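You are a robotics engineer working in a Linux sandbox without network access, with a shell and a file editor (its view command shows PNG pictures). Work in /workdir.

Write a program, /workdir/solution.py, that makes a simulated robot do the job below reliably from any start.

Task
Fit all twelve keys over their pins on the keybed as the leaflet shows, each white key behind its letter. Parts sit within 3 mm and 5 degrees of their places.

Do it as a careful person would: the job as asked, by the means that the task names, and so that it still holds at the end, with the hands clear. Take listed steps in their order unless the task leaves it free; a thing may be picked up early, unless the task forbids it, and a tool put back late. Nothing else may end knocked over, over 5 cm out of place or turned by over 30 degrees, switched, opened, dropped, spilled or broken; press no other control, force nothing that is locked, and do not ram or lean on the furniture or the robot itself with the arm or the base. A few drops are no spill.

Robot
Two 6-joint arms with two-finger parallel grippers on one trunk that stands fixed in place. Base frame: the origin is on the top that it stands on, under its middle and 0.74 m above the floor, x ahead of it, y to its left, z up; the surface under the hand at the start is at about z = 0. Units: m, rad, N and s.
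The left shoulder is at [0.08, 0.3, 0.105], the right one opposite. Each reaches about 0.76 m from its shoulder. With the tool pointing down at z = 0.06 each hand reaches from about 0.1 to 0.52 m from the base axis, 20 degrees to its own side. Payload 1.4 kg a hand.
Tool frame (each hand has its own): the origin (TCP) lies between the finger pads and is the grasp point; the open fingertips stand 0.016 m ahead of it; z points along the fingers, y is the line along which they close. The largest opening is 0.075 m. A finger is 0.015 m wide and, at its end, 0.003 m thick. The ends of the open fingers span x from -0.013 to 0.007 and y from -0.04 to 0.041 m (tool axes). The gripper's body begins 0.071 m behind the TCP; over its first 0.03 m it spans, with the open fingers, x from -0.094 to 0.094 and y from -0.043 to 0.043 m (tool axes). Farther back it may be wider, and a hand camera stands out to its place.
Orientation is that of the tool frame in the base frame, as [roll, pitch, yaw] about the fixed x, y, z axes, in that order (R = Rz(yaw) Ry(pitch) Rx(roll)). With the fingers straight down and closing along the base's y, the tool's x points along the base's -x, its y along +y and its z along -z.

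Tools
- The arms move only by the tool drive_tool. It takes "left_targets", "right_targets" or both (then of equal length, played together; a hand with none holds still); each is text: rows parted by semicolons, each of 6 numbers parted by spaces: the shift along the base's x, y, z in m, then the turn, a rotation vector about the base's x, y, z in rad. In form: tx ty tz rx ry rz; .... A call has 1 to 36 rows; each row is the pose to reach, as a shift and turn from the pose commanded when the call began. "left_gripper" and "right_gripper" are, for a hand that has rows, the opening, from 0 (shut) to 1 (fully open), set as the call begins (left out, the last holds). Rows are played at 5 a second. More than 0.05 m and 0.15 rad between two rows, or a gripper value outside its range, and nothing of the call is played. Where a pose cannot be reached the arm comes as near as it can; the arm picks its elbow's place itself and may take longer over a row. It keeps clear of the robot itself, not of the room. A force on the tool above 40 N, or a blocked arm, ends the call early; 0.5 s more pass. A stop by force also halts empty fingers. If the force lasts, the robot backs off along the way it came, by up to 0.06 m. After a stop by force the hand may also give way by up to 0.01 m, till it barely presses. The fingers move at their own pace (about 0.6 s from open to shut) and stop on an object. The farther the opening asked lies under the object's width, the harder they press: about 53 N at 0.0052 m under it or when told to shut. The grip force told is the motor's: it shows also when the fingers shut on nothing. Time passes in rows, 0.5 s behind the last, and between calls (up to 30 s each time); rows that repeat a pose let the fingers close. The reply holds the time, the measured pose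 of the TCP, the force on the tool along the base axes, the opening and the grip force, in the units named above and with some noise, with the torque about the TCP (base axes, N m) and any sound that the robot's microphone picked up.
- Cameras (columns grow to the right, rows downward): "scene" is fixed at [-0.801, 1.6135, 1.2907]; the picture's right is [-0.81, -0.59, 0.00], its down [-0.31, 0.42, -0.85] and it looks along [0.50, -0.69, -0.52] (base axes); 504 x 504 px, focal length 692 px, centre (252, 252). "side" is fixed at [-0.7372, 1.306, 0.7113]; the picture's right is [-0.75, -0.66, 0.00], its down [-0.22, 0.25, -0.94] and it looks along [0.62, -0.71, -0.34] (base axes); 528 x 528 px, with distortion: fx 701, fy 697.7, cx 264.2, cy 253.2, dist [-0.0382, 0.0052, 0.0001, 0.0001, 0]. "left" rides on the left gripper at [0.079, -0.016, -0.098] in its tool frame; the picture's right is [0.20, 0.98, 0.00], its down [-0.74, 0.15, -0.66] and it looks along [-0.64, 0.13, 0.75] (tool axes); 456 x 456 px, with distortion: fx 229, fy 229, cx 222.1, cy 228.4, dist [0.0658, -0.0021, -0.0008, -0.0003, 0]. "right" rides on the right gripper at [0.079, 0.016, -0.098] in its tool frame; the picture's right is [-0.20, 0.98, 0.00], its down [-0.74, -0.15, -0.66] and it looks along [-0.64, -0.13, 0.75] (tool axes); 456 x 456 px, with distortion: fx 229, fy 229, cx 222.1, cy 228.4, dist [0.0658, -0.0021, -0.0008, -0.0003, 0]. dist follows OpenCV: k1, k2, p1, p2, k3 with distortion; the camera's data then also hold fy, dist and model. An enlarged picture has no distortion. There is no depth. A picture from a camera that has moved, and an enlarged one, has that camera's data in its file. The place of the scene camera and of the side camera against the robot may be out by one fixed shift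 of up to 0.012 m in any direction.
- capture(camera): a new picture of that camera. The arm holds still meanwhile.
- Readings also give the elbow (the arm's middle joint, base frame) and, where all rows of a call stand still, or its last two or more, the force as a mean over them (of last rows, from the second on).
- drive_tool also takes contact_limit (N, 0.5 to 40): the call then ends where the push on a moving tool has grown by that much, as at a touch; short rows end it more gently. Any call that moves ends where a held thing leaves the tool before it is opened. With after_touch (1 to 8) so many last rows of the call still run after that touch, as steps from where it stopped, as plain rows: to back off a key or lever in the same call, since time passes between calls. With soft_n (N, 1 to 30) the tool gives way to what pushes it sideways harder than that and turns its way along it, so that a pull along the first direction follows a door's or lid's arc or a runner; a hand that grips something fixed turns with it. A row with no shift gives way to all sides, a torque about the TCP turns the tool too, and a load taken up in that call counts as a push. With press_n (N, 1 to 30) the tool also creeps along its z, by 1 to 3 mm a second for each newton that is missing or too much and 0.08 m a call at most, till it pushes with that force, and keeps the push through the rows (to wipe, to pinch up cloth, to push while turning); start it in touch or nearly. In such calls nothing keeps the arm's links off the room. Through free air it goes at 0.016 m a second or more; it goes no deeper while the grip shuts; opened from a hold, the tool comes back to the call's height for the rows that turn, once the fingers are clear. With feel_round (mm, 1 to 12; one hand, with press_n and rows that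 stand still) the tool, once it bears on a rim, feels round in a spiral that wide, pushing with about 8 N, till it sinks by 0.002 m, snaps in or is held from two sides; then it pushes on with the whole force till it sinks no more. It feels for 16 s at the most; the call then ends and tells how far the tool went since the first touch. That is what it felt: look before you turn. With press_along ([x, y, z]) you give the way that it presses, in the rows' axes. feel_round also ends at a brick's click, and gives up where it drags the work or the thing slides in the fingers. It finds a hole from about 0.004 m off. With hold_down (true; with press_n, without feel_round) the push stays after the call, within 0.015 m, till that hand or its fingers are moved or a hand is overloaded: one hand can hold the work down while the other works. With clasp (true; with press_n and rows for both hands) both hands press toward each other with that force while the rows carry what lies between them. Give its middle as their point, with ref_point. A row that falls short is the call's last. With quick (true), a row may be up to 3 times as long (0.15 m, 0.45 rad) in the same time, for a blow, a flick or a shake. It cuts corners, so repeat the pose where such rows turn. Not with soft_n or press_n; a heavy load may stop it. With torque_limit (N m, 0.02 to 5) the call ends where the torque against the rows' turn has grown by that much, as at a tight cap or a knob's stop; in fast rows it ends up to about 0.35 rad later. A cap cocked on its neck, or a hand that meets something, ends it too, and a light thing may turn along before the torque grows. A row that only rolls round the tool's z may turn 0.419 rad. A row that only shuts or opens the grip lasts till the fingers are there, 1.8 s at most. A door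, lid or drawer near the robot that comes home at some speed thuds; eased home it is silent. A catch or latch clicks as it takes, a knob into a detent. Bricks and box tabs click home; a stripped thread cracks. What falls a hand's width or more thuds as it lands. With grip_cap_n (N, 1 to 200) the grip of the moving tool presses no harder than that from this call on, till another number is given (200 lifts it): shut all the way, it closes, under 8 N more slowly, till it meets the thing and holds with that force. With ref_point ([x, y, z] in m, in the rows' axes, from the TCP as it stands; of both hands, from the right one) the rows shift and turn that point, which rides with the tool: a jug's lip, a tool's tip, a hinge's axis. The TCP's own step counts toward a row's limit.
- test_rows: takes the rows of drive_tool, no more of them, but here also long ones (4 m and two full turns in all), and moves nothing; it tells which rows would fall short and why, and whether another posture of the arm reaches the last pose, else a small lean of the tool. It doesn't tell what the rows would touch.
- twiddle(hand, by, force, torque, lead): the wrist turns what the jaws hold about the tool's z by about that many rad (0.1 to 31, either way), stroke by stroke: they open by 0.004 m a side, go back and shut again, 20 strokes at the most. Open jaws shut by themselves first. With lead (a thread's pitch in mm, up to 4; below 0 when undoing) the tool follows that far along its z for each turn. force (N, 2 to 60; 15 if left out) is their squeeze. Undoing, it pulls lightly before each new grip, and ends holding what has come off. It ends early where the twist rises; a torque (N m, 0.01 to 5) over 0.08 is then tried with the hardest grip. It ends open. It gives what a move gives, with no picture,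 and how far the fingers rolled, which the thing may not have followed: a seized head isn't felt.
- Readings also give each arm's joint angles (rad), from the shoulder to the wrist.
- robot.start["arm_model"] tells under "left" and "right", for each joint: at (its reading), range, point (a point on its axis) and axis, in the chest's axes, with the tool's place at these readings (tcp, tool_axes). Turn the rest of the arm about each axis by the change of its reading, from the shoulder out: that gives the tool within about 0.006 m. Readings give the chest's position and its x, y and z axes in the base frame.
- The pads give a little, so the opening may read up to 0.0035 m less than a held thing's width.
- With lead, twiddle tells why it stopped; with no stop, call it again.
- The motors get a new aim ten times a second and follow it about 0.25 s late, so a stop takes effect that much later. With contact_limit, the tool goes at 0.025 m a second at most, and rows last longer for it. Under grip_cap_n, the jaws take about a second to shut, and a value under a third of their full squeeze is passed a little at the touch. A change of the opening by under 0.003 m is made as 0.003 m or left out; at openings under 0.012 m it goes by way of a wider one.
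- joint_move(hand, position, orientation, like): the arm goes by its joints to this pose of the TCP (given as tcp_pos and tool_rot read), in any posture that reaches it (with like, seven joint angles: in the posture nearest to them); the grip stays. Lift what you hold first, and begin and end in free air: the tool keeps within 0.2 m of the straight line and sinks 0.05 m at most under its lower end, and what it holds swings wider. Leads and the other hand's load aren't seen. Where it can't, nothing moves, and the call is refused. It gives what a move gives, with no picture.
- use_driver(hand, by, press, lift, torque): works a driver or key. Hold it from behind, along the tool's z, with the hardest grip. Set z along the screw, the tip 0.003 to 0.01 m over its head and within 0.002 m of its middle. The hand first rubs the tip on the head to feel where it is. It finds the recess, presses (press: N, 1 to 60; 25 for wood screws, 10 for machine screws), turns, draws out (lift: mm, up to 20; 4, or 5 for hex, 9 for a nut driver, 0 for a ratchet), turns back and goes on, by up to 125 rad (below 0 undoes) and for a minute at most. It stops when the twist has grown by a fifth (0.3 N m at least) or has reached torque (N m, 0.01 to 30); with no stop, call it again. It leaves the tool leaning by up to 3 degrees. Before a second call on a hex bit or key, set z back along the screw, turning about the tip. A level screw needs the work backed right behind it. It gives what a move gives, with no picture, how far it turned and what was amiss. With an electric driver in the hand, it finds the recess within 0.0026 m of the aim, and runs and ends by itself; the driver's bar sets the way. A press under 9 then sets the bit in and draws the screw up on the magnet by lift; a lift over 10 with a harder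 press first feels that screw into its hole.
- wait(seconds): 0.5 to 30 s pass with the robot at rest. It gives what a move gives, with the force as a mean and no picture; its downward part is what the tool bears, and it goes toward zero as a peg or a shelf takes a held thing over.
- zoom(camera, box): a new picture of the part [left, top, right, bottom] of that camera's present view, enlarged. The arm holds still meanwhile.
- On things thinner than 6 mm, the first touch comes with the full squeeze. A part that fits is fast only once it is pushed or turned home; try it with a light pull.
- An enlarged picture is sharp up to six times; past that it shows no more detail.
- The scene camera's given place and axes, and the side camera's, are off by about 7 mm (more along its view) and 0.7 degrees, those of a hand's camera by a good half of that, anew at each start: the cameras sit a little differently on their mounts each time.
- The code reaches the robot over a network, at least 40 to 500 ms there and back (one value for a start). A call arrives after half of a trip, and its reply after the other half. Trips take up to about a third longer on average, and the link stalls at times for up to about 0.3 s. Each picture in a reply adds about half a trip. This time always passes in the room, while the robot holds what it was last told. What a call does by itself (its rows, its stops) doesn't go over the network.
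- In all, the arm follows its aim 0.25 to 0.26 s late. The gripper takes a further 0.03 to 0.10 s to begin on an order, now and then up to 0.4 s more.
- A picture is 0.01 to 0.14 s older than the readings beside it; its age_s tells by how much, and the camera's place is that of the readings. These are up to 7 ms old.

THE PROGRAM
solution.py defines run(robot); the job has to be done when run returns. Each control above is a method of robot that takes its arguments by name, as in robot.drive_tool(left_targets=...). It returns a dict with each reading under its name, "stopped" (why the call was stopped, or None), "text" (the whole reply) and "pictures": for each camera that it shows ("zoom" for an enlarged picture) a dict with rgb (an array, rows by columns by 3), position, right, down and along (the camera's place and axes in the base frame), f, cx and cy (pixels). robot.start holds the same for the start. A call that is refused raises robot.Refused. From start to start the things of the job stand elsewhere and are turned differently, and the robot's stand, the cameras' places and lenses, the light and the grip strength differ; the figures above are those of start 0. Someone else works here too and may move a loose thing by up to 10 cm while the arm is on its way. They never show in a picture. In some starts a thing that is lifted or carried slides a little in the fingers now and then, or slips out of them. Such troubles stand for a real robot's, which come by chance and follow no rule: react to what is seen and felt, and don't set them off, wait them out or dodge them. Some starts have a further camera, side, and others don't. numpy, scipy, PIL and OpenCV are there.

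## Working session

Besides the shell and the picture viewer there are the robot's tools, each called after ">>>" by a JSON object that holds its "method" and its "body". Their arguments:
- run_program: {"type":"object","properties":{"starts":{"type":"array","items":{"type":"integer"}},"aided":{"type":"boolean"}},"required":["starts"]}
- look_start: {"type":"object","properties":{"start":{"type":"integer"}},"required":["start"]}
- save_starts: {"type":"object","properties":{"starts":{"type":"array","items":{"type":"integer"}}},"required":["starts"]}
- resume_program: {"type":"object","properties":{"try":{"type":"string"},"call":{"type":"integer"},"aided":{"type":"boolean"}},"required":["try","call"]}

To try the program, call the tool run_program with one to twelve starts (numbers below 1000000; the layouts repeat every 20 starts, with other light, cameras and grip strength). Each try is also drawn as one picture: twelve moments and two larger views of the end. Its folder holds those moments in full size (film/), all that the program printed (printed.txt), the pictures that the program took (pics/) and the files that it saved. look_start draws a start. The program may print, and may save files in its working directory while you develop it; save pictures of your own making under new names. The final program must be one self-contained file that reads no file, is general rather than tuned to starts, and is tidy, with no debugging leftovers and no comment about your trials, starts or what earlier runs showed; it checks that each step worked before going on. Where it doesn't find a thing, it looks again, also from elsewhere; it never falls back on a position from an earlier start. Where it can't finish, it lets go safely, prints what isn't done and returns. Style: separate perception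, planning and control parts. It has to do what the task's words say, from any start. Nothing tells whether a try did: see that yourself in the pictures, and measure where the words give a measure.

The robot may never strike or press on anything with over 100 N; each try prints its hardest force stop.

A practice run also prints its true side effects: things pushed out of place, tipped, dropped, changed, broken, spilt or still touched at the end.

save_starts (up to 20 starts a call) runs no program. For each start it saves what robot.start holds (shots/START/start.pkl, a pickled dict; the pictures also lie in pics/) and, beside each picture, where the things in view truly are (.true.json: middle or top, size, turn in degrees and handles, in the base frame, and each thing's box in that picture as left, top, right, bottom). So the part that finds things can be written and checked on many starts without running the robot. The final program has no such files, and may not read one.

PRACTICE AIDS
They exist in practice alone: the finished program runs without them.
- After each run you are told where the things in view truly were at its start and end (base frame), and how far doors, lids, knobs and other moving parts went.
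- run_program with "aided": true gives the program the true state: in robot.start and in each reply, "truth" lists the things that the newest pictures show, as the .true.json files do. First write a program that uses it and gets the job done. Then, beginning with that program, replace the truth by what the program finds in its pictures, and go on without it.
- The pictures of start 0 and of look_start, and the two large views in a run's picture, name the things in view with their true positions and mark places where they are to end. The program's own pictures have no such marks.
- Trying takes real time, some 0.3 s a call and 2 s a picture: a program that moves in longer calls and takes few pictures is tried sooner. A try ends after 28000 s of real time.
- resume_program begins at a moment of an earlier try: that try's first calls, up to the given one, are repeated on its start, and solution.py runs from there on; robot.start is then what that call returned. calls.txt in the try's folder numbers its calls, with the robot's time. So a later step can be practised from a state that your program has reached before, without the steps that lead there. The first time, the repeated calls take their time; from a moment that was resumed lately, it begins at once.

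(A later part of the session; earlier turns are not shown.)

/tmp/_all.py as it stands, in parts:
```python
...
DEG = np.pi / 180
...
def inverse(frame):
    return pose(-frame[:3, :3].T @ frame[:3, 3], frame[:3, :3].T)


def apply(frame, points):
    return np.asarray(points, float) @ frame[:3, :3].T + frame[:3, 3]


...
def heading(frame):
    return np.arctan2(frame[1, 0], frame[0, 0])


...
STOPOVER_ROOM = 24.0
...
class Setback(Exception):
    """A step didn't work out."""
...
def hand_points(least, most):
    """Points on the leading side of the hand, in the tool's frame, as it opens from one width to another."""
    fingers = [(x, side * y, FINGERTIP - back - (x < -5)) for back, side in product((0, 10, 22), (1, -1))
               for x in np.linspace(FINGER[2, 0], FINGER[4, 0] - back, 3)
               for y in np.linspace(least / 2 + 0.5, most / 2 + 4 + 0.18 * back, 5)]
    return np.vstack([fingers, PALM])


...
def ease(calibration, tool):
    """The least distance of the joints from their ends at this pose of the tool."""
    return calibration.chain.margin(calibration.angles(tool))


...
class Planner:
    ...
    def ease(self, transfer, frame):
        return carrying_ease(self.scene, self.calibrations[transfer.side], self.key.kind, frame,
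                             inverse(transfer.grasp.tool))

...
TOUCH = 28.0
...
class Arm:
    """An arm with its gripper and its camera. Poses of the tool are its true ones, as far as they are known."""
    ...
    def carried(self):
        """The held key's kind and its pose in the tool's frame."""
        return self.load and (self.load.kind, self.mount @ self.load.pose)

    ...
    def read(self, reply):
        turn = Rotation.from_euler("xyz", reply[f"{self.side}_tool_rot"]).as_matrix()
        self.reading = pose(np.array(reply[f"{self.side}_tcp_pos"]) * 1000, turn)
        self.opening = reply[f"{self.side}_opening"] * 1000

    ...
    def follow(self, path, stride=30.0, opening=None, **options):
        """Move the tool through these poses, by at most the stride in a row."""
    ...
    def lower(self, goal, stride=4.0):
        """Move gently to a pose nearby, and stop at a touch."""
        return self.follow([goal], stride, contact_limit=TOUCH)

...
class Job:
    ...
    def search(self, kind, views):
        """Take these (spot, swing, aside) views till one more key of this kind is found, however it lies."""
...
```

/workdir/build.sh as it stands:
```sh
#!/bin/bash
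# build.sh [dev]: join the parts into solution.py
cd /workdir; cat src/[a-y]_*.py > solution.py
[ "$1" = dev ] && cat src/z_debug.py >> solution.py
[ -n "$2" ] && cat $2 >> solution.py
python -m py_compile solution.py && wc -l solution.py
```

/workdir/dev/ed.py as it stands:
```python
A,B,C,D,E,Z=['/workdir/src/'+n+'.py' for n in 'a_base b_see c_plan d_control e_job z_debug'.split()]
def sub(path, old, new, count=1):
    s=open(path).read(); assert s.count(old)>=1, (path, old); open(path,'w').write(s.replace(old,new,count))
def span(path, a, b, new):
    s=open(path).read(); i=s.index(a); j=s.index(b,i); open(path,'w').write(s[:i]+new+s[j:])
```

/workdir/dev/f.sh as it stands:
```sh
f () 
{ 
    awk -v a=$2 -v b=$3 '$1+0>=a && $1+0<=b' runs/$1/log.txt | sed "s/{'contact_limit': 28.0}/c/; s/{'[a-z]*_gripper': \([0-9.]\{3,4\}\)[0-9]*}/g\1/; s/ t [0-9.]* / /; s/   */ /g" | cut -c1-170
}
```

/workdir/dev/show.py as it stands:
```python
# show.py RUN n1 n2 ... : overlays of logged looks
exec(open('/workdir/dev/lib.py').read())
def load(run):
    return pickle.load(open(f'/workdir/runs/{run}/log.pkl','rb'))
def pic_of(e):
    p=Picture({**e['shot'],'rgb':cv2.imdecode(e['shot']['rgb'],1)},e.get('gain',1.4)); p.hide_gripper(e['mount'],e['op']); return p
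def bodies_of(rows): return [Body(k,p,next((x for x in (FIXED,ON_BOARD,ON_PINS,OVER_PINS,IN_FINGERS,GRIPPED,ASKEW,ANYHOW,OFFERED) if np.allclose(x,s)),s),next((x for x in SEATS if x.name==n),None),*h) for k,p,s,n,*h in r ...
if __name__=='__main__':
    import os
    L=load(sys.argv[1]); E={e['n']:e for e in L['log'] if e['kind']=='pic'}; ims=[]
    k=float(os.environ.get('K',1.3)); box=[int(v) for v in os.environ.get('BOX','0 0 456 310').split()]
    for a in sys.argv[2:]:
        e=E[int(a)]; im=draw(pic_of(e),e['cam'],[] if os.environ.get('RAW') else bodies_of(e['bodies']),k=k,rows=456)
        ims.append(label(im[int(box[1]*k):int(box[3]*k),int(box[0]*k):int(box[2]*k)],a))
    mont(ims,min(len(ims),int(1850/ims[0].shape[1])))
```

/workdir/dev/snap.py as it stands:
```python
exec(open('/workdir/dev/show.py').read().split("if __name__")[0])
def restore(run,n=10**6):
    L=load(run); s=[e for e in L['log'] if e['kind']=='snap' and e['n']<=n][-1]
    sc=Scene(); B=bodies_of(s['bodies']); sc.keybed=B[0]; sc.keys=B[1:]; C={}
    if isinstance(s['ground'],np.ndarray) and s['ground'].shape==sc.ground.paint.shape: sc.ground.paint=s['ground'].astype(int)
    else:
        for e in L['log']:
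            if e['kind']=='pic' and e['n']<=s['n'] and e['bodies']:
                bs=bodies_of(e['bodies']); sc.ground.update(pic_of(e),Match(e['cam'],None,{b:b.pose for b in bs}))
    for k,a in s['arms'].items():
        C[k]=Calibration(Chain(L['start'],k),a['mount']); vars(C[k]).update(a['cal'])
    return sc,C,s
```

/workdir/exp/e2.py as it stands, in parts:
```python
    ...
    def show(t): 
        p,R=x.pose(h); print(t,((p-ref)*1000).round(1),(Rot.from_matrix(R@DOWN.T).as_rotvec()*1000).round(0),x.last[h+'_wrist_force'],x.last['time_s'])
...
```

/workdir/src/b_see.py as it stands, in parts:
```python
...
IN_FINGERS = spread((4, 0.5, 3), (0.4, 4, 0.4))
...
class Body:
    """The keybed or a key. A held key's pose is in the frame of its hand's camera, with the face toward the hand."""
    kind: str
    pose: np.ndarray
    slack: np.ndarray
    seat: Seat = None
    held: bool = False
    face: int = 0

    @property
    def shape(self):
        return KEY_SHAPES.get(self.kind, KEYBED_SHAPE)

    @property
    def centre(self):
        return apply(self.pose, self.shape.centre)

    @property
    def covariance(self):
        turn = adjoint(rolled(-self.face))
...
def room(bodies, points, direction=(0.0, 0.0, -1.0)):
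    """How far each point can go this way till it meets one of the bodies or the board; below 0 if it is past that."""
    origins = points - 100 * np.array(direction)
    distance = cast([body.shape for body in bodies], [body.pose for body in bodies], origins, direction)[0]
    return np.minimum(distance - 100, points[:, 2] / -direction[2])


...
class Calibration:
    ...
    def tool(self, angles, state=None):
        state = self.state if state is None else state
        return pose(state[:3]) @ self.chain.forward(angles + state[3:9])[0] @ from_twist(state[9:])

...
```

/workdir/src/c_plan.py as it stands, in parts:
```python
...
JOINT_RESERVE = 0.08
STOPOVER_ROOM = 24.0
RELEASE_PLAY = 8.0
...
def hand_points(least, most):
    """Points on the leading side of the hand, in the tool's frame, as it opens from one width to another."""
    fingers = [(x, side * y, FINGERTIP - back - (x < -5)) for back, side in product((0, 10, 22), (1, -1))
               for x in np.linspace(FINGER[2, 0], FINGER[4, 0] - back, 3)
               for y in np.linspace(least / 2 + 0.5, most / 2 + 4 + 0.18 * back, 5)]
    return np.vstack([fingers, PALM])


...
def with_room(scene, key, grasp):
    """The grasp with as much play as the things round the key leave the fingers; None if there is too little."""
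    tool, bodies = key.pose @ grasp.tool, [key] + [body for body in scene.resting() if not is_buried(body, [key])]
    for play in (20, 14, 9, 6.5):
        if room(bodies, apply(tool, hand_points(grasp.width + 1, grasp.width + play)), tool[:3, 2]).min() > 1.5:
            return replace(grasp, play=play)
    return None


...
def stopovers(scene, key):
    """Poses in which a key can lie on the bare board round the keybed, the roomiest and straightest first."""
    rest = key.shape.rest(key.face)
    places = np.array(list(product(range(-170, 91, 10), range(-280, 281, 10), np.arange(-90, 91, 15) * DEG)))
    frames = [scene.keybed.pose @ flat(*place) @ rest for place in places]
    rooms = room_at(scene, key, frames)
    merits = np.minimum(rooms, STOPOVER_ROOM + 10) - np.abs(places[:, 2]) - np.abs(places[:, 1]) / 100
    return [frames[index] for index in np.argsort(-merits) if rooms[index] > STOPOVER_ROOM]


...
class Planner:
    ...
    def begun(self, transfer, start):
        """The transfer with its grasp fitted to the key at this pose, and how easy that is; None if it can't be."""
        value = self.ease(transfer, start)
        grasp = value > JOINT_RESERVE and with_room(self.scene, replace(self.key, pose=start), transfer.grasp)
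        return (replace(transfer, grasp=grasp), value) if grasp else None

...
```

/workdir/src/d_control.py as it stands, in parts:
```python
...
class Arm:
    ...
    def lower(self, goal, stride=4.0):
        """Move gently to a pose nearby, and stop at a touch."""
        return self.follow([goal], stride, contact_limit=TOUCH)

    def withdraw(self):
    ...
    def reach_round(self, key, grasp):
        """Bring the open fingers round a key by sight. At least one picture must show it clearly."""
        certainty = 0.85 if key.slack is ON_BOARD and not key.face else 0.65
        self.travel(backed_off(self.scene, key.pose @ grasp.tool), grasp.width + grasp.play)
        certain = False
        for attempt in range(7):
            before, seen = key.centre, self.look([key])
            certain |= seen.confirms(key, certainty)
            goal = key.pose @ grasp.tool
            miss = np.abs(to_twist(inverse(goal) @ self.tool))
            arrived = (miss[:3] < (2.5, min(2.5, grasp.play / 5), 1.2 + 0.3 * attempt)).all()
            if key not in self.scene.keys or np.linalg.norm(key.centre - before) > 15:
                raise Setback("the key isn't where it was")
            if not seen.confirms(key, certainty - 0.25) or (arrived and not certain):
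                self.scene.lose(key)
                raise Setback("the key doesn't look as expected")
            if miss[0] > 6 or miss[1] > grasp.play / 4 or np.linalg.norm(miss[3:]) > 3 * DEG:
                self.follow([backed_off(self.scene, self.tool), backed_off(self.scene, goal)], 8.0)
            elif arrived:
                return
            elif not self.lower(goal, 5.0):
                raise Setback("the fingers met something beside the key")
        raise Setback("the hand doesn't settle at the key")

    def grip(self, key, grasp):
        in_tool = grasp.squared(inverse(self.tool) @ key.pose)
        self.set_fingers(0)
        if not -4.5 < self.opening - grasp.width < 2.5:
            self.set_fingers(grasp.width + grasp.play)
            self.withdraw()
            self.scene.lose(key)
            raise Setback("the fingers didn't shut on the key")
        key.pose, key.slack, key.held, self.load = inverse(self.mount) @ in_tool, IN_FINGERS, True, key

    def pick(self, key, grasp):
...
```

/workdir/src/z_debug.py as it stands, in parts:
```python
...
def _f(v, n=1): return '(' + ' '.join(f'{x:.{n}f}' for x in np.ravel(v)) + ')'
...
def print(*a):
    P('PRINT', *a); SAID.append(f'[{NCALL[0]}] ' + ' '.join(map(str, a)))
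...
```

```bash
cd /workdir; export OMP_NUM_THREADS=1 OPENBLAS_NUM_THREADS=1; cp -r src /tmp/src_before_890126; cat > /tmp/p.py <<'EOF'
exec(open('/workdir/dev/ed.py').read())
sub(C,"STOPOVER_ROOM = 24.0","STOPOVER_ROOM = 30.0")
sub(C,"np.minimum(rooms, STOPOVER_ROOM + 10)","np.minimum(rooms, STOPOVER_ROOM + 4)")
sub(C,"FINGER[4, 0] - back, 3)","FINGER[4, 0] - back, 3 + back // 10)")
sub(C,'''    """The grasp with as much play as the things round the key leave the fingers; None if there is too little."""
''','''    """The grasp with as much play as the things round the key leave the fingers; None if there is too little.

    Fingers with more play are aimed less exactly, so they need room to spare.
    """
''')
sub(C,'''    for play in (20, 14, 9, 6.5):
        if room(bodies, apply(tool, hand_points(grasp.width + 1, grasp.width + play)), tool[:3, 2]).min() > 1.5:
''','''    for play, spare in ((20, 8), (14, 5), (9, 3), (6.5, 0)):
        if room(bodies, apply(tool, hand_points(grasp.width + 1, grasp.width + play + spare)), tool[:3, 2]).min() > 1.5:
''')
sub(C,'''        value = self.ease(transfer, start)
        grasp =''','''        if start is self.key.pose and transfer.grasp.station in self.key.blocked:
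            return None
        value = self.ease(transfer, start)
        grasp =''')
sub(B,'''    face: int = 0

    @property
    def shape(self):''','''    face: int = 0
    blocked: tuple = ()  # stations at which the fingers have failed to get round the key where it lies

    @property
    def shape(self):''')
sub(D,'''        """Move gently to a pose nearby, and stop at a touch."""
        return self.follow([goal], stride, contact_limit=TOUCH)
''','''        """Move gently to a pose nearby, stop at a touch, and return whether the tool has got there."""
        return self.follow([goal], stride, contact_limit=TOUCH) and np.linalg.norm((self.tool - goal)[:3, 3]) < 10
''')
sub(D,'''            elif not self.lower(goal, 5.0):
                raise Setback("the fingers met something beside the key")
        raise Setback("the hand doesn't settle at the key")
''','''            elif not self.lower(goal, 5.0):
                break
        key.blocked += (grasp.station,)
        raise Setback("the fingers don't get round the key")
''')
sub(D,'''        key.pose, key.slack, key.held, self.load = inverse(self.mount) @ in_tool, IN_FINGERS, True, key
''','''        key.pose, key.slack, key.held, key.blocked = inverse(self.mount) @ in_tool, IN_FINGERS, True, ()
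        self.load = key
''')
EOF
python /tmp/p.py; grep -n "def lose" -B3 -A25 src/b_see.py; cat > dev/t41.py <<'EOF'
# t41: shortfall of lower() calls in reach_round, from the following command
import re,glob,sys,numpy as np
out=[]
for f in sorted(glob.glob('/workdir/runs/02[3-7]_*/log.txt')):
    L=open(f).read().split('\n'); inr=False; prev=None
    for l in L:
        if 'REACH_ROUND' in l: inr=True; prev=None
        m=re.search(r'drive . +(\d+) \(([^)]*)\) (.*)',l)
        if m and inr:
            v=np.array(m.group(2).split(),float)
            if "gripper': 0}" in l or "gripper': 0.0}" in l: inr=False; continue
            if prev and 'contact_limit' in l: out.append((np.linalg.norm(v[:3]),f.split('/')[-2],l[:70]))
            prev='contact_limit' in l
out.sort(reverse=True); print(len(out))
for o in out[:22]: print(o)
EOF
python dev/t41.py
```

```text
717-    def drop(self, key):
718-        self.keys = [other for other in self.keys if other is not key]
719-
720:    def lose(self, key):
721-        """Give up a key's pose, but remember where to look for it."""
722-        self.drop(key)
723-        self.last_seen[key.kind] = key.centre
724-
725-    def admit(self, new):
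726-        """Take in keys that have just been found. If that makes too many, the nearest like one has moved here."""
727-        for key in new:
728-            if self.missing(key.kind) <= 0:
729-                stale = [other for other in self.loose(key.kind) if other not in new and key.slack is ON_BOARD]
730-                if not stale:
731-                    continue
732-                self.drop(min(stale, key=lambda other: np.linalg.norm(other.centre - key.centre)))
733-            self.keys.append(key)
734-
735-    def locate_keybed(self, picture, camera, covariance):
736-        """Search the picture for the keybed, and return the camera's pose as the keybed tells it, or None.
737-
738-        A part of the keybed also fits when turned round, so at first sight nearly all of it must show clearly.
739-        """
740-        patches, found = TopView(picture, camera).felt_patches(), []
741-        frames = [patch @ flat(0, 0, quarter * np.pi / 2) for patch, quarter in product(patches, range(4))]
742-        support, evidence = (0.6, 250) if self.keybed else (0.88, 400)
743-        if self.keybed:
744-            frames = [frame for frame in frames if frame[:3, 0] @ self.keybed.pose[:3, 0] > 0.7] + [self.keybed.pose]
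745-        for frame in frames:
722
(np.float64(12.798828071350908), '027_start890126', " 143    drive l 4 (0.8 2.1 -12.6 1.0 0.5 0.2) {'contact_limit': 28.0} ")
(np.float64(12.641598000252975), '027_start890126', " 176    drive l 4 (1.0 1.6 -12.5 1.2 0.3 0.1) {'contact_limit': 28.0} ")
(np.float64(12.631706139710502), '027_start890126', "  86    drive l 4 (1.8 1.6 -12.4 1.1 0.4 0.3) {'contact_limit': 28.0} ")
(np.float64(12.576963067449949), '027_start890126', " 234    drive l 4 (0.7 1.2 -12.5 1.2 0.4 0.1) {'contact_limit': 28.0} ")
(np.float64(12.52717047062105), '027_start890126', " 202    drive l 4 (1.4 1.1 -12.4 1.1 0.5 0.3) {'contact_limit': 28.0} ")
(np.float64(12.459133196173802), '027_start890126', " 113    drive l 4 (1.3 1.5 -12.3 1.2 0.3 0.2) {'contact_limit': 28.0} ")
(np.float64(12.416521251944927), '027_start890126', " 145    drive l 4 (-0.2 2.3 -12.2 1.2 0.5 0.2) {'contact_limit': 28.0}")
(np.float64(12.240914998479484), '027_start890126', "  88    drive l 4 (1.0 2.2 -12.0 1.1 0.3 0.3) {'contact_limit': 28.0} ")
(np.float64(12.134249049694011), '027_start890126', " 174    drive l 4 (2.0 2.0 -11.8 1.0 0.2 0.3) {'contact_limit': 28.0} ")
(np.float64(12.12146855789347), '027_start890126', " 236    drive l 4 (0.2 1.7 -12.0 1.1 0.4 0.2) {'contact_limit': 28.0} ")
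(np.float64(12.093386622447824), '027_start890126', " 115    drive l 4 (0.8 2.0 -11.9 1.1 0.2 0.3) {'contact_limit': 28.0} ")
(np.float64(12.055704044144413), '027_start890126', " 200    drive l 4 (2.2 1.9 -11.7 0.6 0.2 0.2) {'contact_limit': 28.0} ")
(np.float64(11.849894514298429), '027_start890126', " 204    drive l 4 (0.8 1.7 -11.7 1.2 0.3 0.4) {'contact_limit': 28.0} ")
(np.float64(11.798728745080972), '027_start890126', " 111    drive l 4 (2.1 2.2 -11.4 0.8 -0.1 0.3) {'contact_limit': 28.0}")
(np.float64(11.76775254668452), '027_start890126', " 232    drive l 4 (1.4 1.4 -11.6 0.8 0.3 0.2) {'contact_limit': 28.0} ")
(np.float64(11.721348045340179), '027_start890126', "  84    drive l 4 (2.3 2.1 -11.3 0.9 0.1 0.3) {'contact_limit': 28.0} ")
(np.float64(5.869412236331676), '024_start313', " 184    drive l 3 (-0.0 -1.4 -5.7 0.7 -0.4 -0.0) {'contact_limit': 28.")
(np.float64(5.330103188494571), '026_start5001', " 182    drive l 3 (0.7 -4.6 -2.6 -0.1 0.0 -0.2) {'contact_limit': 28.0")
(np.float64(4.456455991031438), '023_start221', " 168    drive l 2 (0.4 -4.1 -1.7 0.2 0.1 -0.3) {'contact_limit': 28.0}")
(np.float64(4.1036569057366385), '025_start402', " 294    drive l 2 (0.0 -2.8 -3.0 0.2 -0.0 -0.3) {'contact_limit': 28.0")
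(np.float64(3.5693136595149495), '025_start404', " 361    drive r 2 (-0.9 3.2 1.3 0.1 -0.2 0.4) {'contact_limit': 28.0} ")
(np.float64(3.5397740040855714), '027_start789021', " 250    drive l 2 (-0.1 -2.6 -2.4 0.3 0.0 -0.2) {'contact_limit': 28.0")
```

```bash
cd /workdir; export OMP_NUM_THREADS=1 OPENBLAS_NUM_THREADS=1; source dev/f.sh; f 024_start313 178 188; echo; f 026_start5001 177 185; ls runs | grep ^027_ | sed -n '1p;2p;7p' > /tmp/r1; echo 027_start890126 027_start90417 027_start987654 > /tmp/r2; (timeout 550 python dev/t40.py $(cat /tmp/r1) > /tmp/o1 2>&1 &  timeout 550 python dev/t40.py $(cat /tmp/r2) > /tmp/o2 2>&1; wait); cat /tmp/o1 /tmp/o2
```

```text
 178 drive l 2 (0.1 -0.4 7.1 -0.6 -0.8 0.0) F (-8 6 -4) op 19.4 
 179 look l 1.5s (-0.1 0.2 1.3 -0.1 -0.2 -0.2) ke:788/0.98 G:158/0.97 
 179 holes off G (-0.47 0.08 -0.07) (-0.47 0.26 -0.08) 158/96% 
 179 FILL A
 179 PLAN 0.2s left face 0 station 66 bite 10.0 pitch 8 play 20 
 179 PICK left A(296 308 10) 
 179 REACH_ROUND left A(296 308 10) 
 180 drive l 30 (-53.2 294.1 -23.3 3.8 -1.3 -89.3) {'left_gripper': np.float64(0.42933333333333334)} F (3 0 1) op 32.3 
 181 look l 1.3s (0.7 -0.5 2.5 -0.1 0.5 0.0) ke:65/0.77 A:214/0.99 
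 182 drive l 10 (-0.6 -3.9 -41.9 0.7 -0.7 -0.1) c F (-1 1 1) op 32.3 
 183 look l 1.0s (-0.4 -1.6 -0.2 -0.1 0.1 -0.1) A:214/0.99 
 184 drive l 3 (-0.0 -1.4 -5.7 0.7 -0.4 -0.0) c F (1 -0 1) op 32.3 
 185 look l 1.3s (0.0 -0.6 0.0 0.2 0.2 -0.2) A:206/0.99 
 186 drive l 2 (0.0 0.1 -2.8 0.4 -0.2 0.1) c F (1 2 2) op 32.3 
 187 look l 1.3s (-0.1 -1.0 0.3 0.2 0.1 -0.1) A:210/0.99 
 188 drive l 2 (0.3 -0.4 -2.0 0.2 -0.1 -0.0) c F (1 0 -0) op 32.3 

 177 drive l 2 (-0.2 -0.6 1.2 0.1 0.1 -0.2) F (3 -3 1) op 19.5 
 178 drive l 34 (-27.0 393.7 -8.5 11.5 -1.5 -89.2) {'left_gripper': np.float64(0.42933333333333334)} F (-2 -1 -0) op 32.5 
 179 look l 2.4s (0.9 0.4 1.2 0.1 0.5 -0.0) A:153/0.91 
 180 drive l 8 (-1.2 1.7 -34.1 -0.0 -0.6 -0.4) c F (0 -0 1) op 32.5 
 181 look l 1.1s (0.9 0.7 0.8 0.0 -0.2 -0.0) A:195/0.87 
 182 drive l 3 (0.7 -4.6 -2.6 -0.1 0.0 -0.2) c F (-0 0 1) op 32.5 
 183 look l 1.3s (1.1 0.6 -0.4 0.1 -0.0 -0.1) A:194/0.87 
 184 drive l 2 (0.6 -2.2 -0.3 -0.0 -0.1 -0.3) c F (-0 1 1) op 32.5 
 185 look l 1.2s (0.9 0.3 -0.3 0.1 -0.1 -0.1) A:192/0.89 
start123480 D 5.0s right 66 14  play 20 -> [-160.   50.] 75 room 33 then left 20 
start123480 F 7.2s right 66 14  play 20 -> [-150.   50.] 75 room 33 then left 20 
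start123480 F sharp 6.0s right 45 8  play 20 -> [-110. -140.] -30 room 35 then left 20 
start123480 G sharp 1.7s right 45 8  play 20 -> [ -20. -150.] 0 room 42 then left 20 
start123480 A sharp 2.1s right 45 26  play 20 -> [ -10. -150.] 0 room 42 then left 20 
start234561 D 4.0s right 66 8 rev play 20 -> [-140.    0.] -90 room 36 then left 20 
start234561 F sharp 5.5s right 45 8  play 20 -> [-110. -150.] -30 room 35 then left 20 
start234561 A sharp 1.4s right 45 26  play 20 -> [-160.   -0.] 75 room 42 then right 20 
start71260 D 5.4s right 66 14  play 20 -> [-160.   50.] 75 room 33 then left 20 
start71260 F 6.0s right 66 14  play 20 -> [-160.   50.] 75 room 36 then left 20 
start71260 F sharp 4.8s right 45 8  play 20 -> [-100. -140.] -15 room 34 then left 20 
start71260 G sharp 2.1s right 45 8  play 20 -> [  10. -150.] 0 room 42 then left 20 
start71260 A sharp 1.9s right 45 26  play 20 -> [ -70. -140.] 0 room 36 then left 20 
start890126 D 5.4s right 66 8 rev play 20 -> [-140.    0.] -90 room 35 then left 20 
start90417 D 3.3s right 66 8 rev play 20 -> [-140.   -0.] -90 room 36 then left 20 
start90417 F sharp 5.2s right 45 8  play 20 -> [-100. -140.] -15 room 34 then left 20 
start987654 D 4.0s right 66 8 rev play 20 -> [-150.  -40.] -90 room 34 then left 20 
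start987654 F sharp 5.8s right 45 8  play 20 -> [-120. -140.] -60 room 35 then left 20 
start987654 A sharp 1.5s right 45 26  play 20 -> [-160.    0.] 75 room 39 then right 20 
```

```bash
cd /workdir; export OMP_NUM_THREADS=1 OPENBLAS_NUM_THREADS=1; cat > dev/t41.py <<'EOF'
# t41: how far the hand is from its final place after the first lowering in reach_round
exec(open('/workdir/dev/show.py').read().split("if __name__")[0])
out=[]
for d in sorted(glob.glob('/workdir/runs/02[4-7]_*')):
    run=d.split('/')[-1]; inr=False
    for e in load(run)['log']:
        if e['kind']=='text':
            t=e['text']
            if t.startswith('REACH_ROUND'): inr=True; tools=[]; low=False
            elif inr and 'drive' in t:
                if "gripper': 0}" in t or "gripper': 0.0}" in t:
                    inr=False
                    if len(tools)>1: out.append((np.linalg.norm(tools[0][1]-tools[-1][1]),run,tools[0][0],tools[0][1]-tools[-1][1]))
                low='contact_limit' in t
        elif e['kind']=='pic' and inr and low: tools.append((e['n'],(e['cam']@inverse(e['mount']))[:3,3]))
out.sort(key=lambda o:-o[0]); print(len(out))
for o in out[:12]: print(o)
EOF
python dev/t41.py
```

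```text
519
(np.float64(12.290318979662217), '024_start313', 183, array([ 0.34,  1.  , 12.25]))
(np.float64(7.898957176465842), '025_start402', 293, array([0.34, 4.1 , 6.74]))
(np.float64(7.107483497123032), '026_start5001', 181, array([-0.7 ,  5.66,  4.24]))
(np.float64(6.406353710613415), '027_start987654', 330, array([ 0.32, -1.09,  6.3 ]))
(np.float64(6.3564757361680515), '027_start567900', 193, array([-2.55,  1.64, -5.59]))
(np.float64(6.223536515362273), '026_start5021', 160, array([1.54, 3.14, 5.15]))
(np.float64(5.954550699630208), '025_start301', 298, array([ 1.67, -1.84,  5.41]))
(np.float64(5.948637747656777), '025_start361', 151, array([ 2.3 , -1.77,  5.19]))
(np.float64(5.747759412644296), '025_start404', 183, array([0.96, 3.88, 4.13]))
(np.float64(5.660563190611966), '027_start234561', 86, array([ 2.93, -0.79,  4.78]))
(np.float64(5.560216436352066), '025_start301', 365, array([1.93, 2.41, 4.63]))
(np.float64(5.484654016122848), '026_start5048', 159, array([1.96, 3.65, 3.6 ]))
```

```bash
cd /workdir; export OMP_NUM_THREADS=1 OPENBLAS_NUM_THREADS=1; cat > /tmp/p.py <<'EOF'
exec(open('/workdir/dev/ed.py').read())
sub(D,"np.linalg.norm((self.tool - goal)[:3, 3]) < 10","np.linalg.norm((self.tool - goal)[:3, 3]) < 16")
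EOF
python /tmp/p.py; cat src/[a-y]_*.py > /tmp/final.py; python dev/undef.py /tmp/final.py; awk 'length>120' /tmp/final.py; python dev/t35.py $(ls runs | grep ^027_); cat exp/e9.py
```

```text
unused {'white_key', 'run'}
unused methods []
start123480 Fmax 12 verify 1 press 0 gone 0 search 0 stopovers 5 stops 0
start234561 Fmax 14 verify 1 press 0 gone 0 search 0 stopovers 3 stops 0
start345679 Fmax 15 verify 0 press 0 gone 0 search 0 stopovers 1 stops 0
start456782 Fmax 16 verify 0 press 0 gone 2 search 2 stopovers 4 stops 0
start567900 Fmax 14 verify 0 press 0 gone 0 search 0 stopovers 5 stops 0
start678913 Fmax 16 verify 0 press 0 gone 0 search 0 stopovers 1 stops 0
start71260 Fmax 13 verify 1 press 0 gone 1 search 2 stopovers 5 stops 1
start789021 Fmax 15 verify 0 press 0 gone 0 search 0 stopovers 3 stops 0
start83341 Fmax 17 verify 1 press 0 gone 1 search 1 stopovers 4 stops 0
start890126 Fmax 36 verify 0 press 0 gone 0 search 0 stopovers 1 stops 6
start90417 Fmax 14 verify 1 press 0 gone 2 search 2 stopovers 2 stops 0
start987654 Fmax 15 verify 0 press 0 gone 1 search 1 stopovers 4 stops 0
least best ease {'C': np.float64(0.63), 'D': np.float64(0.59), 'E': np.float64(0.56), 'F': np.float64(0.53), 'G': np.float64(0.51), 'A': np.float64(0.46), 'B': np.float64(0.42), 'C sharp': np.float64(0.54), 'D sharp': np.float64(0.46), 'F sharp': np.float64(0.46), 'G sharp': np.float64(0.35), 'A sharp': np.float64(0.29)}
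looks per approach [(1, 4), (2, 41), (3, 109), (4, 28), (5, 2), (66, 1)]
tries per insertion [(1, 137), (2, 6), (3, 1)]
looks per insertion [(3, 2), (4, 40), (5, 43), (6, 26), (7, 13), (8, 6), (9, 5), (10, 2), (11, 2), (13, 1), (14, 2), (15, 2)]

# experiment: let go of each key at most once, at a random moment of the carry, to practise the recovery
_play0 = Arm.play
RNG = [None]; DROPPED = []; SEAT = [None]
_fill1 = Job.fill
def fill(s, seat):
    SEAT[0] = seat; return _fill1(s, seat)
Job.fill = fill
def play(s, readings, opening=None, **o):
    RNG[0] = RNG[0] or np.random.default_rng(int(np.asarray(s.robot.start['pictures']['left']['rgb']).sum()))
    far = np.linalg.norm(readings[-1][:2, 3] - readings[0][:2, 3]) > 40
    if s.load and SEAT[0] not in DROPPED and len(readings) > 3 and RNG[0].random() < (0.5 if far else 0.04):
        i = RNG[0].integers(1, len(readings) - 1); DROPPED.append(SEAT[0])
        _play0(s, readings[:i], **o)
        key = s.load; f = s.tool @ s.carried[1]; print('DROP', key.kind, _f(apply(f, key.shape.centre), 0), 'yaw %.0f' % (heading(f) / DEG)); s.load = None
        _play0(s, readings[i:i + 2], s.opening + 6); s.load = key
        return _play0(s, [s.command] * 4, 0)
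    return _play0(s, readings, opening, **o)
Arm.play = play
```

```bash
cd /workdir; cat > exp/e11.py <<'EOF'

# experiment: now and then report that the fingers met something; and let go of a key now and then
_play0 = Arm.play
RNG = [None]; DROPPED = []; SEAT = [None]; FAKED = []
_fill1 = Job.fill
def fill(s, seat):
    SEAT[0] = seat; return _fill1(s, seat)
Job.fill = fill
def play(s, readings, opening=None, **o):
    RNG[0] = RNG[0] or np.random.default_rng(int(np.asarray(s.robot.start['pictures']['left']['rgb']).sum()))
    far = np.linalg.norm(readings[-1][:2, 3] - readings[0][:2, 3]) > 40
    if s.load and SEAT[0] not in DROPPED and len(readings) > 3 and RNG[0].random() < (0.15 if far else 0.015):
        i = RNG[0].integers(1, len(readings) - 1); DROPPED.append(SEAT[0])
        _play0(s, readings[:i], **o)
        key = s.load; f = s.tool @ s.carried[1]; print('DROP', key.kind, _f(apply(f, key.shape.centre), 0), 'yaw %.0f' % (heading(f) / DEG)); s.load = None
        _play0(s, readings[i:i + 2], s.opening + 6); s.load = key
        return _play0(s, [s.command] * 4, 0)
    return _play0(s, readings, opening, **o)
Arm.play = play
_lower1 = Arm.lower
def lower(s, goal, stride=4.0):
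    ok = _lower1(s, goal, stride)
    if sys._getframe(1).f_code.co_name == 'reach_round' and SEAT[0] not in FAKED and RNG[0].random() < 0.12:
        FAKED.append(SEAT[0]); print('DROP fake block'); return False
    return ok
Arm.lower = lower
EOF
./build.sh dev exp/e11.py; ls runs | tail -3
```

```text
1973 solution.py
027_start890126
027_start90417
027_start987654
```

>>> {"method": "run_program", "body": {"starts": [890126,420,421,422,423,424,440,441], "aided": true}}

```text
start 890126: the program ran to its end; ended at 1060 s after 438 calls; force stops 0; side effects: none; picture: runs/028_start890126/film.png
truly, at the start (base frame, m): white piano key middle [0.385, 0.318, 0.022], turned -180.0 degrees; white piano key middle [0.33, -0.178, 0.022], turned 0.0 degrees; white piano key middle [0.22, 0.318, 0.022], turned -180.0 degrees; white piano key middle [0.44, -0.178, 0.022], turned 0.0 degrees; white piano key middle [0.495, 0.318, 0.022], turned -180.0 degrees; white piano key middle [0.33, 0.318, 0.022], turned -180.0 degrees; white piano key middle [0.275, -0.178, 0.022], turned 0.0 degrees; black piano key middle [0.275, 0.293, 0.028], turned -180.0 degrees; black piano key middle [0.44, 0.293, 0.028], turned -180.0 degrees; black piano key middle [0.22, -0.153, 0.028], turned 0.0 degrees; black piano key middle [0.385, -0.153, 0.028], turned 0.0 degrees; black piano key middle [0.495, -0.153, 0.028], turned 0.0 degrees; keybed frame middle [0.382, 0.07, 0.03], turned -90.0 degrees; keybed kit board middle [0.345, 0.07, 0.006], turned -90.0 degrees; keybed leaflet middle [0.63, 0.07, 0.133], turned -90.0 degrees; address label middle [0.32, -0.66, 0.075], turned -90.0 degrees
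truly, at the end (base frame, m): white piano key middle [0.388, 0.14, 0.044], turned -90.0 degrees; white piano key middle [0.387, 0.117, 0.044], turned -90.0 degrees; white piano key middle [0.387, 0.094, 0.044], turned -90.0 degrees; white piano key middle [0.387, 0.07, 0.044], turned -90.0 degrees; white piano key middle [0.387, 0.046, 0.044], turned -90.0 degrees; white piano key middle [0.387, 0.023, 0.044], turned -90.0 degrees; white piano key middle [0.387, 0.0, 0.044], turned -90.0 degrees; black piano key middle [0.412, 0.131, 0.05], turned -90.0 degrees; black piano key middle [0.412, 0.103, 0.05], turned -90.0 degrees; black piano key middle [0.412, 0.035, 0.05], turned -90.0 degrees; black piano key middle [0.412, 0.062, 0.05], turned -90.0 degrees; black piano key middle [0.412, 0.008, 0.05], turned -90.0 degrees; keybed frame middle [0.382, 0.07, 0.03], turned -90.0 degrees; keybed kit board middle [0.345, 0.07, 0.006], turned -90.0 degrees; address label middle [0.32, -0.66, 0.075], turned -90.0 degrees; label feeder middle [0.346, -0.66, 0.038], turned -90.0 degrees
8 messages [438] All twelve keys are fitted.

start 420: the program ran to its end; ended at 1477 s after 633 calls; force stops 0; side effects: none; picture: runs/028_start420/film.png
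truly, at the start (base frame, m): white piano key middle [0.385, 0.368, 0.022], turned -180.0 degrees; white piano key middle [0.33, -0.128, 0.022], turned 0.0 degrees; white piano key middle [0.22, 0.368, 0.022], turned -180.0 degrees; white piano key middle [0.44, -0.128, 0.022], turned 0.0 degrees; white piano key middle [0.495, 0.368, 0.022], turned -180.0 degrees; white piano key middle [0.33, 0.368, 0.022], turned -180.0 degrees; white piano key middle [0.275, -0.128, 0.022], turned 0.0 degrees; black piano key middle [0.275, 0.343, 0.028], turned -180.0 degrees; black piano key middle [0.44, 0.343, 0.028], turned -180.0 degrees; black piano key middle [0.22, -0.103, 0.028], turned 0.0 degrees; black piano key middle [0.385, -0.103, 0.028], turned 0.0 degrees; black piano key middle [0.495, -0.103, 0.028], turned 0.0 degrees; keybed frame middle [0.382, 0.12, 0.03], turned -90.0 degrees; keybed kit board middle [0.345, 0.12, 0.006], turned -90.0 degrees; keybed leaflet middle [0.636, 0.131, 0.133], turned -89.0 degrees; address label middle [0.32, -0.61, 0.075], turned -90.0 degrees
truly, at the end (base frame, m): white piano key middle [0.388, 0.19, 0.044], turned -90.0 degrees; white piano key middle [0.388, 0.167, 0.044], turned -90.0 degrees; white piano key middle [0.387, 0.144, 0.044], turned -90.0 degrees; white piano key middle [0.387, 0.12, 0.044], turned -90.0 degrees; white piano key middle [0.387, 0.096, 0.044], turned -90.0 degrees; white piano key middle [0.388, 0.073, 0.044], turned -90.0 degrees; white piano key middle [0.387, 0.05, 0.044], turned -90.0 degrees; black piano key middle [0.412, 0.181, 0.05], turned -90.0 degrees; black piano key middle [0.411, 0.152, 0.05], turned -90.0 degrees; black piano key middle [0.412, 0.085, 0.05], turned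 -90.0 degrees; black piano key middle [0.412, 0.112, 0.05], turned -90.0 degrees; black piano key middle [0.412, 0.058, 0.05], turned -90.0 degrees; keybed frame middle [0.382, 0.12, 0.03], turned -90.0 degrees; keybed kit board middle [0.345, 0.12, 0.006], turned -90.0 degrees; address label middle [0.32, -0.61, 0.075], turned -90.0 degrees; label feeder middle [0.346, -0.61, 0.038], turned -90.0 degrees
22 messages [633] All twelve keys are fitted.

start 421: the program ran to its end; ended at 766 s after 428 calls; force stops 0; side effects: none; picture: runs/028_start421/film.png
truly, at the start (base frame, m): white piano key middle [0.385, 0.318, 0.022], turned -180.0 degrees; white piano key middle [0.33, -0.178, 0.022], turned 0.0 degrees; white piano key middle [0.22, 0.318, 0.022], turned -180.0 degrees; white piano key middle [0.44, -0.178, 0.022], turned 0.0 degrees; white piano key middle [0.495, 0.318, 0.022], turned -180.0 degrees; white piano key middle [0.33, 0.318, 0.022], turned -180.0 degrees; white piano key middle [0.275, -0.178, 0.022], turned 0.0 degrees; black piano key middle [0.275, 0.293, 0.028], turned -180.0 degrees; black piano key middle [0.44, 0.293, 0.028], turned -180.0 degrees; black piano key middle [0.22, -0.153, 0.028], turned 0.0 degrees; black piano key middle [0.385, -0.153, 0.028], turned 0.0 degrees; black piano key middle [0.495, -0.153, 0.028], turned 0.0 degrees; keybed frame middle [0.382, 0.07, 0.03], turned -90.0 degrees; keybed kit board middle [0.345, 0.07, 0.006], turned -90.0 degrees; keybed leaflet middle [0.63, 0.098, 0.133], turned -90.0 degrees; address label middle [0.32, -0.66, 0.075], turned -90.0 degrees
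truly, at the end (base frame, m): white piano key middle [0.388, 0.14, 0.044], turned -90.0 degrees; white piano key middle [0.388, 0.117, 0.044], turned -90.0 degrees; white piano key middle [0.388, 0.093, 0.044], turned -90.0 degrees; white piano key middle [0.387, 0.07, 0.044], turned -90.0 degrees; white piano key middle [0.388, 0.047, 0.044], turned -90.0 degrees; white piano key middle [0.387, 0.023, 0.044], turned -90.0 degrees; white piano key middle [0.387, -0.001, 0.044], turned -90.0 degrees; black piano key middle [0.412, 0.131, 0.05], turned -90.0 degrees; black piano key middle [0.412, 0.103, 0.05], turned -90.0 degrees; black piano key middle [0.412, 0.035, 0.05], turned -90.0 degrees; black piano key middle [0.412, 0.062, 0.05], turned -90.0 degrees; black piano key middle [0.412, 0.008, 0.05], turned -90.0 degrees; keybed frame middle [0.382, 0.07, 0.03], turned -90.0 degrees; keybed kit board middle [0.345, 0.07, 0.006], turned -90.0 degrees; blue patch lead middle [0.255, 0.689, 0.003]; address label middle [0.32, -0.66, 0.075], turned -90.0 degrees
12 messages [428] All twelve keys are fitted.

start 422: the program ran to its end; ended at 1038 s after 535 calls; force stops 0; side effects: none; picture: runs/028_start422/film.png
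truly, at the start (base frame, m): white piano key middle [0.385, 0.318, 0.022], turned -180.0 degrees; white piano key middle [0.33, -0.178, 0.022], turned 0.0 degrees; white piano key middle [0.22, 0.318, 0.022], turned -180.0 degrees; white piano key middle [0.44, -0.178, 0.022], turned 0.0 degrees; white piano key middle [0.495, 0.318, 0.022], turned -180.0 degrees; white piano key middle [0.33, 0.318, 0.022], turned -180.0 degrees; white piano key middle [0.275, -0.178, 0.022], turned 0.0 degrees; black piano key middle [0.275, 0.293, 0.028], turned -180.0 degrees; black piano key middle [0.44, 0.293, 0.028], turned -180.0 degrees; black piano key middle [0.22, -0.153, 0.028], turned 0.0 degrees; black piano key middle [0.385, -0.153, 0.028], turned 0.0 degrees; black piano key middle [0.495, -0.153, 0.028], turned 0.0 degrees; keybed frame middle [0.382, 0.07, 0.03], turned -90.0 degrees; keybed kit board middle [0.345, 0.07, 0.006], turned -90.0 degrees; keybed leaflet middle [0.63, 0.07, 0.133], turned -90.0 degrees; address label middle [0.32, -0.66, 0.075], turned -90.0 degrees
truly, at the end (base frame, m): white piano key middle [0.387, 0.14, 0.044], turned -90.0 degrees; white piano key middle [0.387, 0.117, 0.044], turned -90.0 degrees; white piano key middle [0.387, 0.093, 0.044], turned -90.0 degrees; white piano key middle [0.387, 0.07, 0.044], turned -90.0 degrees; white piano key middle [0.387, 0.047, 0.044], turned -90.0 degrees; white piano key middle [0.387, 0.023, 0.044], turned -90.0 degrees; white piano key middle [0.387, 0.0, 0.044], turned -90.0 degrees; black piano key middle [0.412, 0.131, 0.05], turned -90.0 degrees; black piano key middle [0.412, 0.103, 0.05], turned -90.0 degrees; black piano key middle [0.412, 0.035, 0.05], turned -90.0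 degrees; black piano key middle [0.412, 0.062, 0.05], turned -90.0 degrees; black piano key middle [0.412, 0.008, 0.05], turned -90.0 degrees; keybed frame middle [0.382, 0.07, 0.03], turned -90.0 degrees; keybed kit board middle [0.345, 0.07, 0.006], turned -90.0 degrees; address label middle [0.32, -0.66, 0.075], turned -90.0 degrees; label feeder middle [0.346, -0.66, 0.038], turned -90.0 degrees
13 messages [535] All twelve keys are fitted.

start 423: the program ran to its end; ended at 912 s after 518 calls; force stops 0; side effects: none; picture: runs/028_start423/film.png
truly, at the start (base frame, m): white piano key middle [0.385, 0.318, 0.022], turned -180.0 degrees; white piano key middle [0.33, -0.178, 0.022], turned 0.0 degrees; white piano key middle [0.22, 0.318, 0.022], turned -180.0 degrees; white piano key middle [0.44, -0.178, 0.022], turned 0.0 degrees; white piano key middle [0.495, 0.318, 0.022], turned -180.0 degrees; white piano key middle [0.33, 0.318, 0.022], turned -180.0 degrees; white piano key middle [0.275, -0.178, 0.022], turned 0.0 degrees; black piano key middle [0.275, 0.293, 0.028], turned -180.0 degrees; black piano key middle [0.44, 0.293, 0.028], turned -180.0 degrees; black piano key middle [0.22, -0.153, 0.028], turned 0.0 degrees; black piano key middle [0.385, -0.153, 0.028], turned 0.0 degrees; black piano key middle [0.495, -0.153, 0.028], turned 0.0 degrees; keybed frame middle [0.382, 0.07, 0.03], turned -90.0 degrees; keybed kit board middle [0.345, 0.07, 0.006], turned -90.0 degrees; keybed leaflet middle [0.63, 0.07, 0.133], turned -90.0 degrees; purple patch lead middle [0.465, 0.689, 0.003]
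truly, at the end (base frame, m): white piano key middle [0.388, 0.14, 0.044], turned -90.0 degrees; white piano key middle [0.388, 0.117, 0.044], turned -90.0 degrees; white piano key middle [0.388, 0.093, 0.044], turned -90.0 degrees; white piano key middle [0.388, 0.07, 0.044], turned -90.0 degrees; white piano key middle [0.388, 0.047, 0.044], turned -90.0 degrees; white piano key middle [0.387, 0.023, 0.044], turned -90.0 degrees; white piano key middle [0.387, -0.001, 0.044], turned -90.0 degrees; black piano key middle [0.412, 0.131, 0.05], turned -90.0 degrees; black piano key middle [0.412, 0.103, 0.05], turned -90.0 degrees; black piano key middle [0.412, 0.035, 0.05], turned -90.0 degrees; black piano key middle [0.412, 0.062, 0.05], turned -90.0 degrees; black piano key middle [0.412, 0.008, 0.05], turned -90.0 degrees; keybed frame middle [0.382, 0.07, 0.03], turned -90.0 degrees; keybed kit board middle [0.345, 0.07, 0.006], turned -90.0 degrees; address label middle [0.32, -0.66, 0.075], turned -90.0 degrees; label feeder middle [0.346, -0.66, 0.038], turned -90.0 degrees
12 messages [518] All twelve keys are fitted.

start 424: the program ran to its end; ended at 3063 s after 1025 calls; force stops 1, the hardest at 40 N; side effects: none; picture: runs/028_start424/film.png
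truly, at the start (base frame, m): white piano key middle [0.385, 0.318, 0.022], turned -180.0 degrees; white piano key middle [0.33, -0.178, 0.022], turned 0.0 degrees; white piano key middle [0.22, 0.318, 0.022], turned -180.0 degrees; white piano key middle [0.44, -0.178, 0.022], turned 0.0 degrees; white piano key middle [0.495, 0.318, 0.022], turned -180.0 degrees; white piano key middle [0.33, 0.318, 0.022], turned -180.0 degrees; white piano key middle [0.275, -0.178, 0.022], turned 0.0 degrees; black piano key middle [0.275, 0.293, 0.028], turned -180.0 degrees; black piano key middle [0.44, 0.293, 0.028], turned -180.0 degrees; black piano key middle [0.22, -0.153, 0.028], turned 0.0 degrees; black piano key middle [0.385, -0.153, 0.028], turned 0.0 degrees; black piano key middle [0.495, -0.153, 0.028], turned 0.0 degrees; keybed frame middle [0.382, 0.07, 0.03], turned -90.0 degrees; keybed kit board middle [0.345, 0.07, 0.006], turned -90.0 degrees; keybed leaflet middle [0.63, 0.07, 0.133], turned -90.0 degrees; address label middle [0.32, -0.66, 0.075], turned -90.0 degrees
truly, at the end (base frame, m): white piano key middle [0.388, 0.14, 0.044], turned -90.0 degrees; white piano key middle [0.388, 0.117, 0.044], turned -90.0 degrees; white piano key middle [0.388, 0.093, 0.044], turned -90.0 degrees; white piano key middle [0.388, 0.07, 0.044], turned -90.0 degrees; white piano key middle [0.387, 0.051, 0.05], turned -86.0 degrees; white piano key middle [0.388, 0.023, 0.044], turned -90.0 degrees; white piano key middle [0.388, -0.001, 0.044], turned -90.0 degrees; black piano key middle [0.412, 0.103, 0.05], turned -90.0 degrees; black piano key middle [0.412, 0.131, 0.05], turned -90.0 degrees; black piano key middle [0.412, 0.035, 0.05], turned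 -90.0 degrees; black piano key middle [0.494, 0.043, 0.044], turned -180.0 degrees; black piano key middle [0.413, 0.008, 0.05], turned -90.0 degrees; keybed frame middle [0.383, 0.07, 0.03], turned -90.0 degrees; keybed kit board middle [0.345, 0.07, 0.006], turned -90.0 degrees; address label middle [0.32, -0.66, 0.075], turned -90.0 degrees; label feeder middle [0.346, -0.66, 0.038], turned -90.0 degrees
40 messages [1025] Not done: the keys G, F sharp aren't fitted.

start 440: the program ran to its end; ended at 1021 s after 552 calls; force stops 0; side effects: none; picture: runs/028_start440/film.png
truly, at the start (base frame, m): white piano key middle [0.385, 0.368, 0.022], turned -180.0 degrees; white piano key middle [0.33, -0.128, 0.022], turned 0.0 degrees; white piano key middle [0.22, 0.368, 0.022], turned -180.0 degrees; white piano key middle [0.44, -0.128, 0.022], turned 0.0 degrees; white piano key middle [0.495, 0.368, 0.022], turned -180.0 degrees; white piano key middle [0.33, 0.368, 0.022], turned -180.0 degrees; white piano key middle [0.275, -0.128, 0.022], turned 0.0 degrees; black piano key middle [0.275, 0.343, 0.028], turned -180.0 degrees; black piano key middle [0.44, 0.343, 0.028], turned -180.0 degrees; black piano key middle [0.22, -0.103, 0.028], turned 0.0 degrees; black piano key middle [0.385, -0.103, 0.028], turned 0.0 degrees; black piano key middle [0.495, -0.103, 0.028], turned 0.0 degrees; keybed frame middle [0.382, 0.12, 0.03], turned -90.0 degrees; keybed kit board middle [0.345, 0.12, 0.006], turned -90.0 degrees; keybed leaflet middle [0.636, 0.131, 0.133], turned -89.0 degrees; label feeder middle [0.346, -0.61, 0.038], turned -90.0 degrees
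truly, at the end (base frame, m): white piano key middle [0.388, 0.19, 0.044], turned -90.0 degrees; white piano key middle [0.387, 0.167, 0.044], turned -90.0 degrees; white piano key middle [0.388, 0.143, 0.044], turned -90.0 degrees; white piano key middle [0.387, 0.12, 0.044], turned -90.0 degrees; white piano key middle [0.387, 0.096, 0.044], turned -90.0 degrees; white piano key middle [0.388, 0.073, 0.044], turned -90.0 degrees; white piano key middle [0.388, 0.05, 0.044], turned -90.0 degrees; black piano key middle [0.412, 0.181, 0.05], turned -90.0 degrees; black piano key middle [0.412, 0.153, 0.05], turned -90.0 degrees; black piano key middle [0.412, 0.085, 0.05], turned -90.0 degrees; black piano key middle [0.412, 0.112, 0.05], turned -90.0 degrees; black piano key middle [0.412, 0.058, 0.05], turned -90.0 degrees; keybed frame middle [0.382, 0.12, 0.03], turned -90.0 degrees; keybed kit board middle [0.345, 0.12, 0.006], turned -90.0 degrees; address label middle [0.32, -0.61, 0.075], turned -90.0 degrees; label feeder middle [0.346, -0.61, 0.038], turned -90.0 degrees
12 messages [552] All twelve keys are fitted.

start 441: the program ran to its end; ended at 903 s after 483 calls; force stops 0; side effects: none; picture: runs/028_start441/film.png
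truly, at the start (base frame, m): white piano key middle [0.385, 0.318, 0.022], turned -180.0 degrees; white piano key middle [0.33, -0.178, 0.022], turned 0.0 degrees; white piano key middle [0.22, 0.318, 0.022], turned -180.0 degrees; white piano key middle [0.44, -0.178, 0.022], turned 0.0 degrees; white piano key middle [0.495, 0.318, 0.022], turned -180.0 degrees; white piano key middle [0.33, 0.318, 0.022], turned -180.0 degrees; white piano key middle [0.275, -0.178, 0.022], turned 0.0 degrees; black piano key middle [0.275, 0.293, 0.028], turned -180.0 degrees; black piano key middle [0.44, 0.293, 0.028], turned -180.0 degrees; black piano key middle [0.22, -0.153, 0.028], turned 0.0 degrees; black piano key middle [0.385, -0.153, 0.028], turned 0.0 degrees; black piano key middle [0.495, -0.153, 0.028], turned 0.0 degrees; keybed frame middle [0.382, 0.07, 0.03], turned -90.0 degrees; keybed kit board middle [0.345, 0.07, 0.006], turned -90.0 degrees; keybed leaflet middle [0.63, 0.098, 0.133], turned -90.0 degrees; address label middle [0.32, -0.66, 0.075], turned -90.0 degrees
truly, at the end (base frame, m): white piano key middle [0.388, 0.141, 0.044], turned -90.0 degrees; white piano key middle [0.388, 0.117, 0.044], turned -90.0 degrees; white piano key middle [0.388, 0.093, 0.044], turned -90.0 degrees; white piano key middle [0.388, 0.07, 0.044], turned -90.0 degrees; white piano key middle [0.388, 0.046, 0.044], turned -90.0 degrees; white piano key middle [0.387, 0.023, 0.044], turned -90.0 degrees; white piano key middle [0.388, -0.001, 0.044], turned -90.0 degrees; black piano key middle [0.412, 0.131, 0.05], turned -90.0 degrees; black piano key middle [0.412, 0.103, 0.05], turned -90.0 degrees; black piano key middle [0.412, 0.035, 0.05], turned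 -90.0 degrees; black piano key middle [0.412, 0.062, 0.05], turned -90.0 degrees; black piano key middle [0.412, 0.008, 0.05], turned -90.0 degrees; keybed frame middle [0.382, 0.07, 0.03], turned -90.0 degrees; keybed kit board middle [0.345, 0.07, 0.006], turned -90.0 degrees; blue patch lead middle [0.255, 0.689, 0.003]; address label middle [0.32, -0.66, 0.075], turned -90.0 degrees
14 messages [483] All twelve keys are fitted.
```

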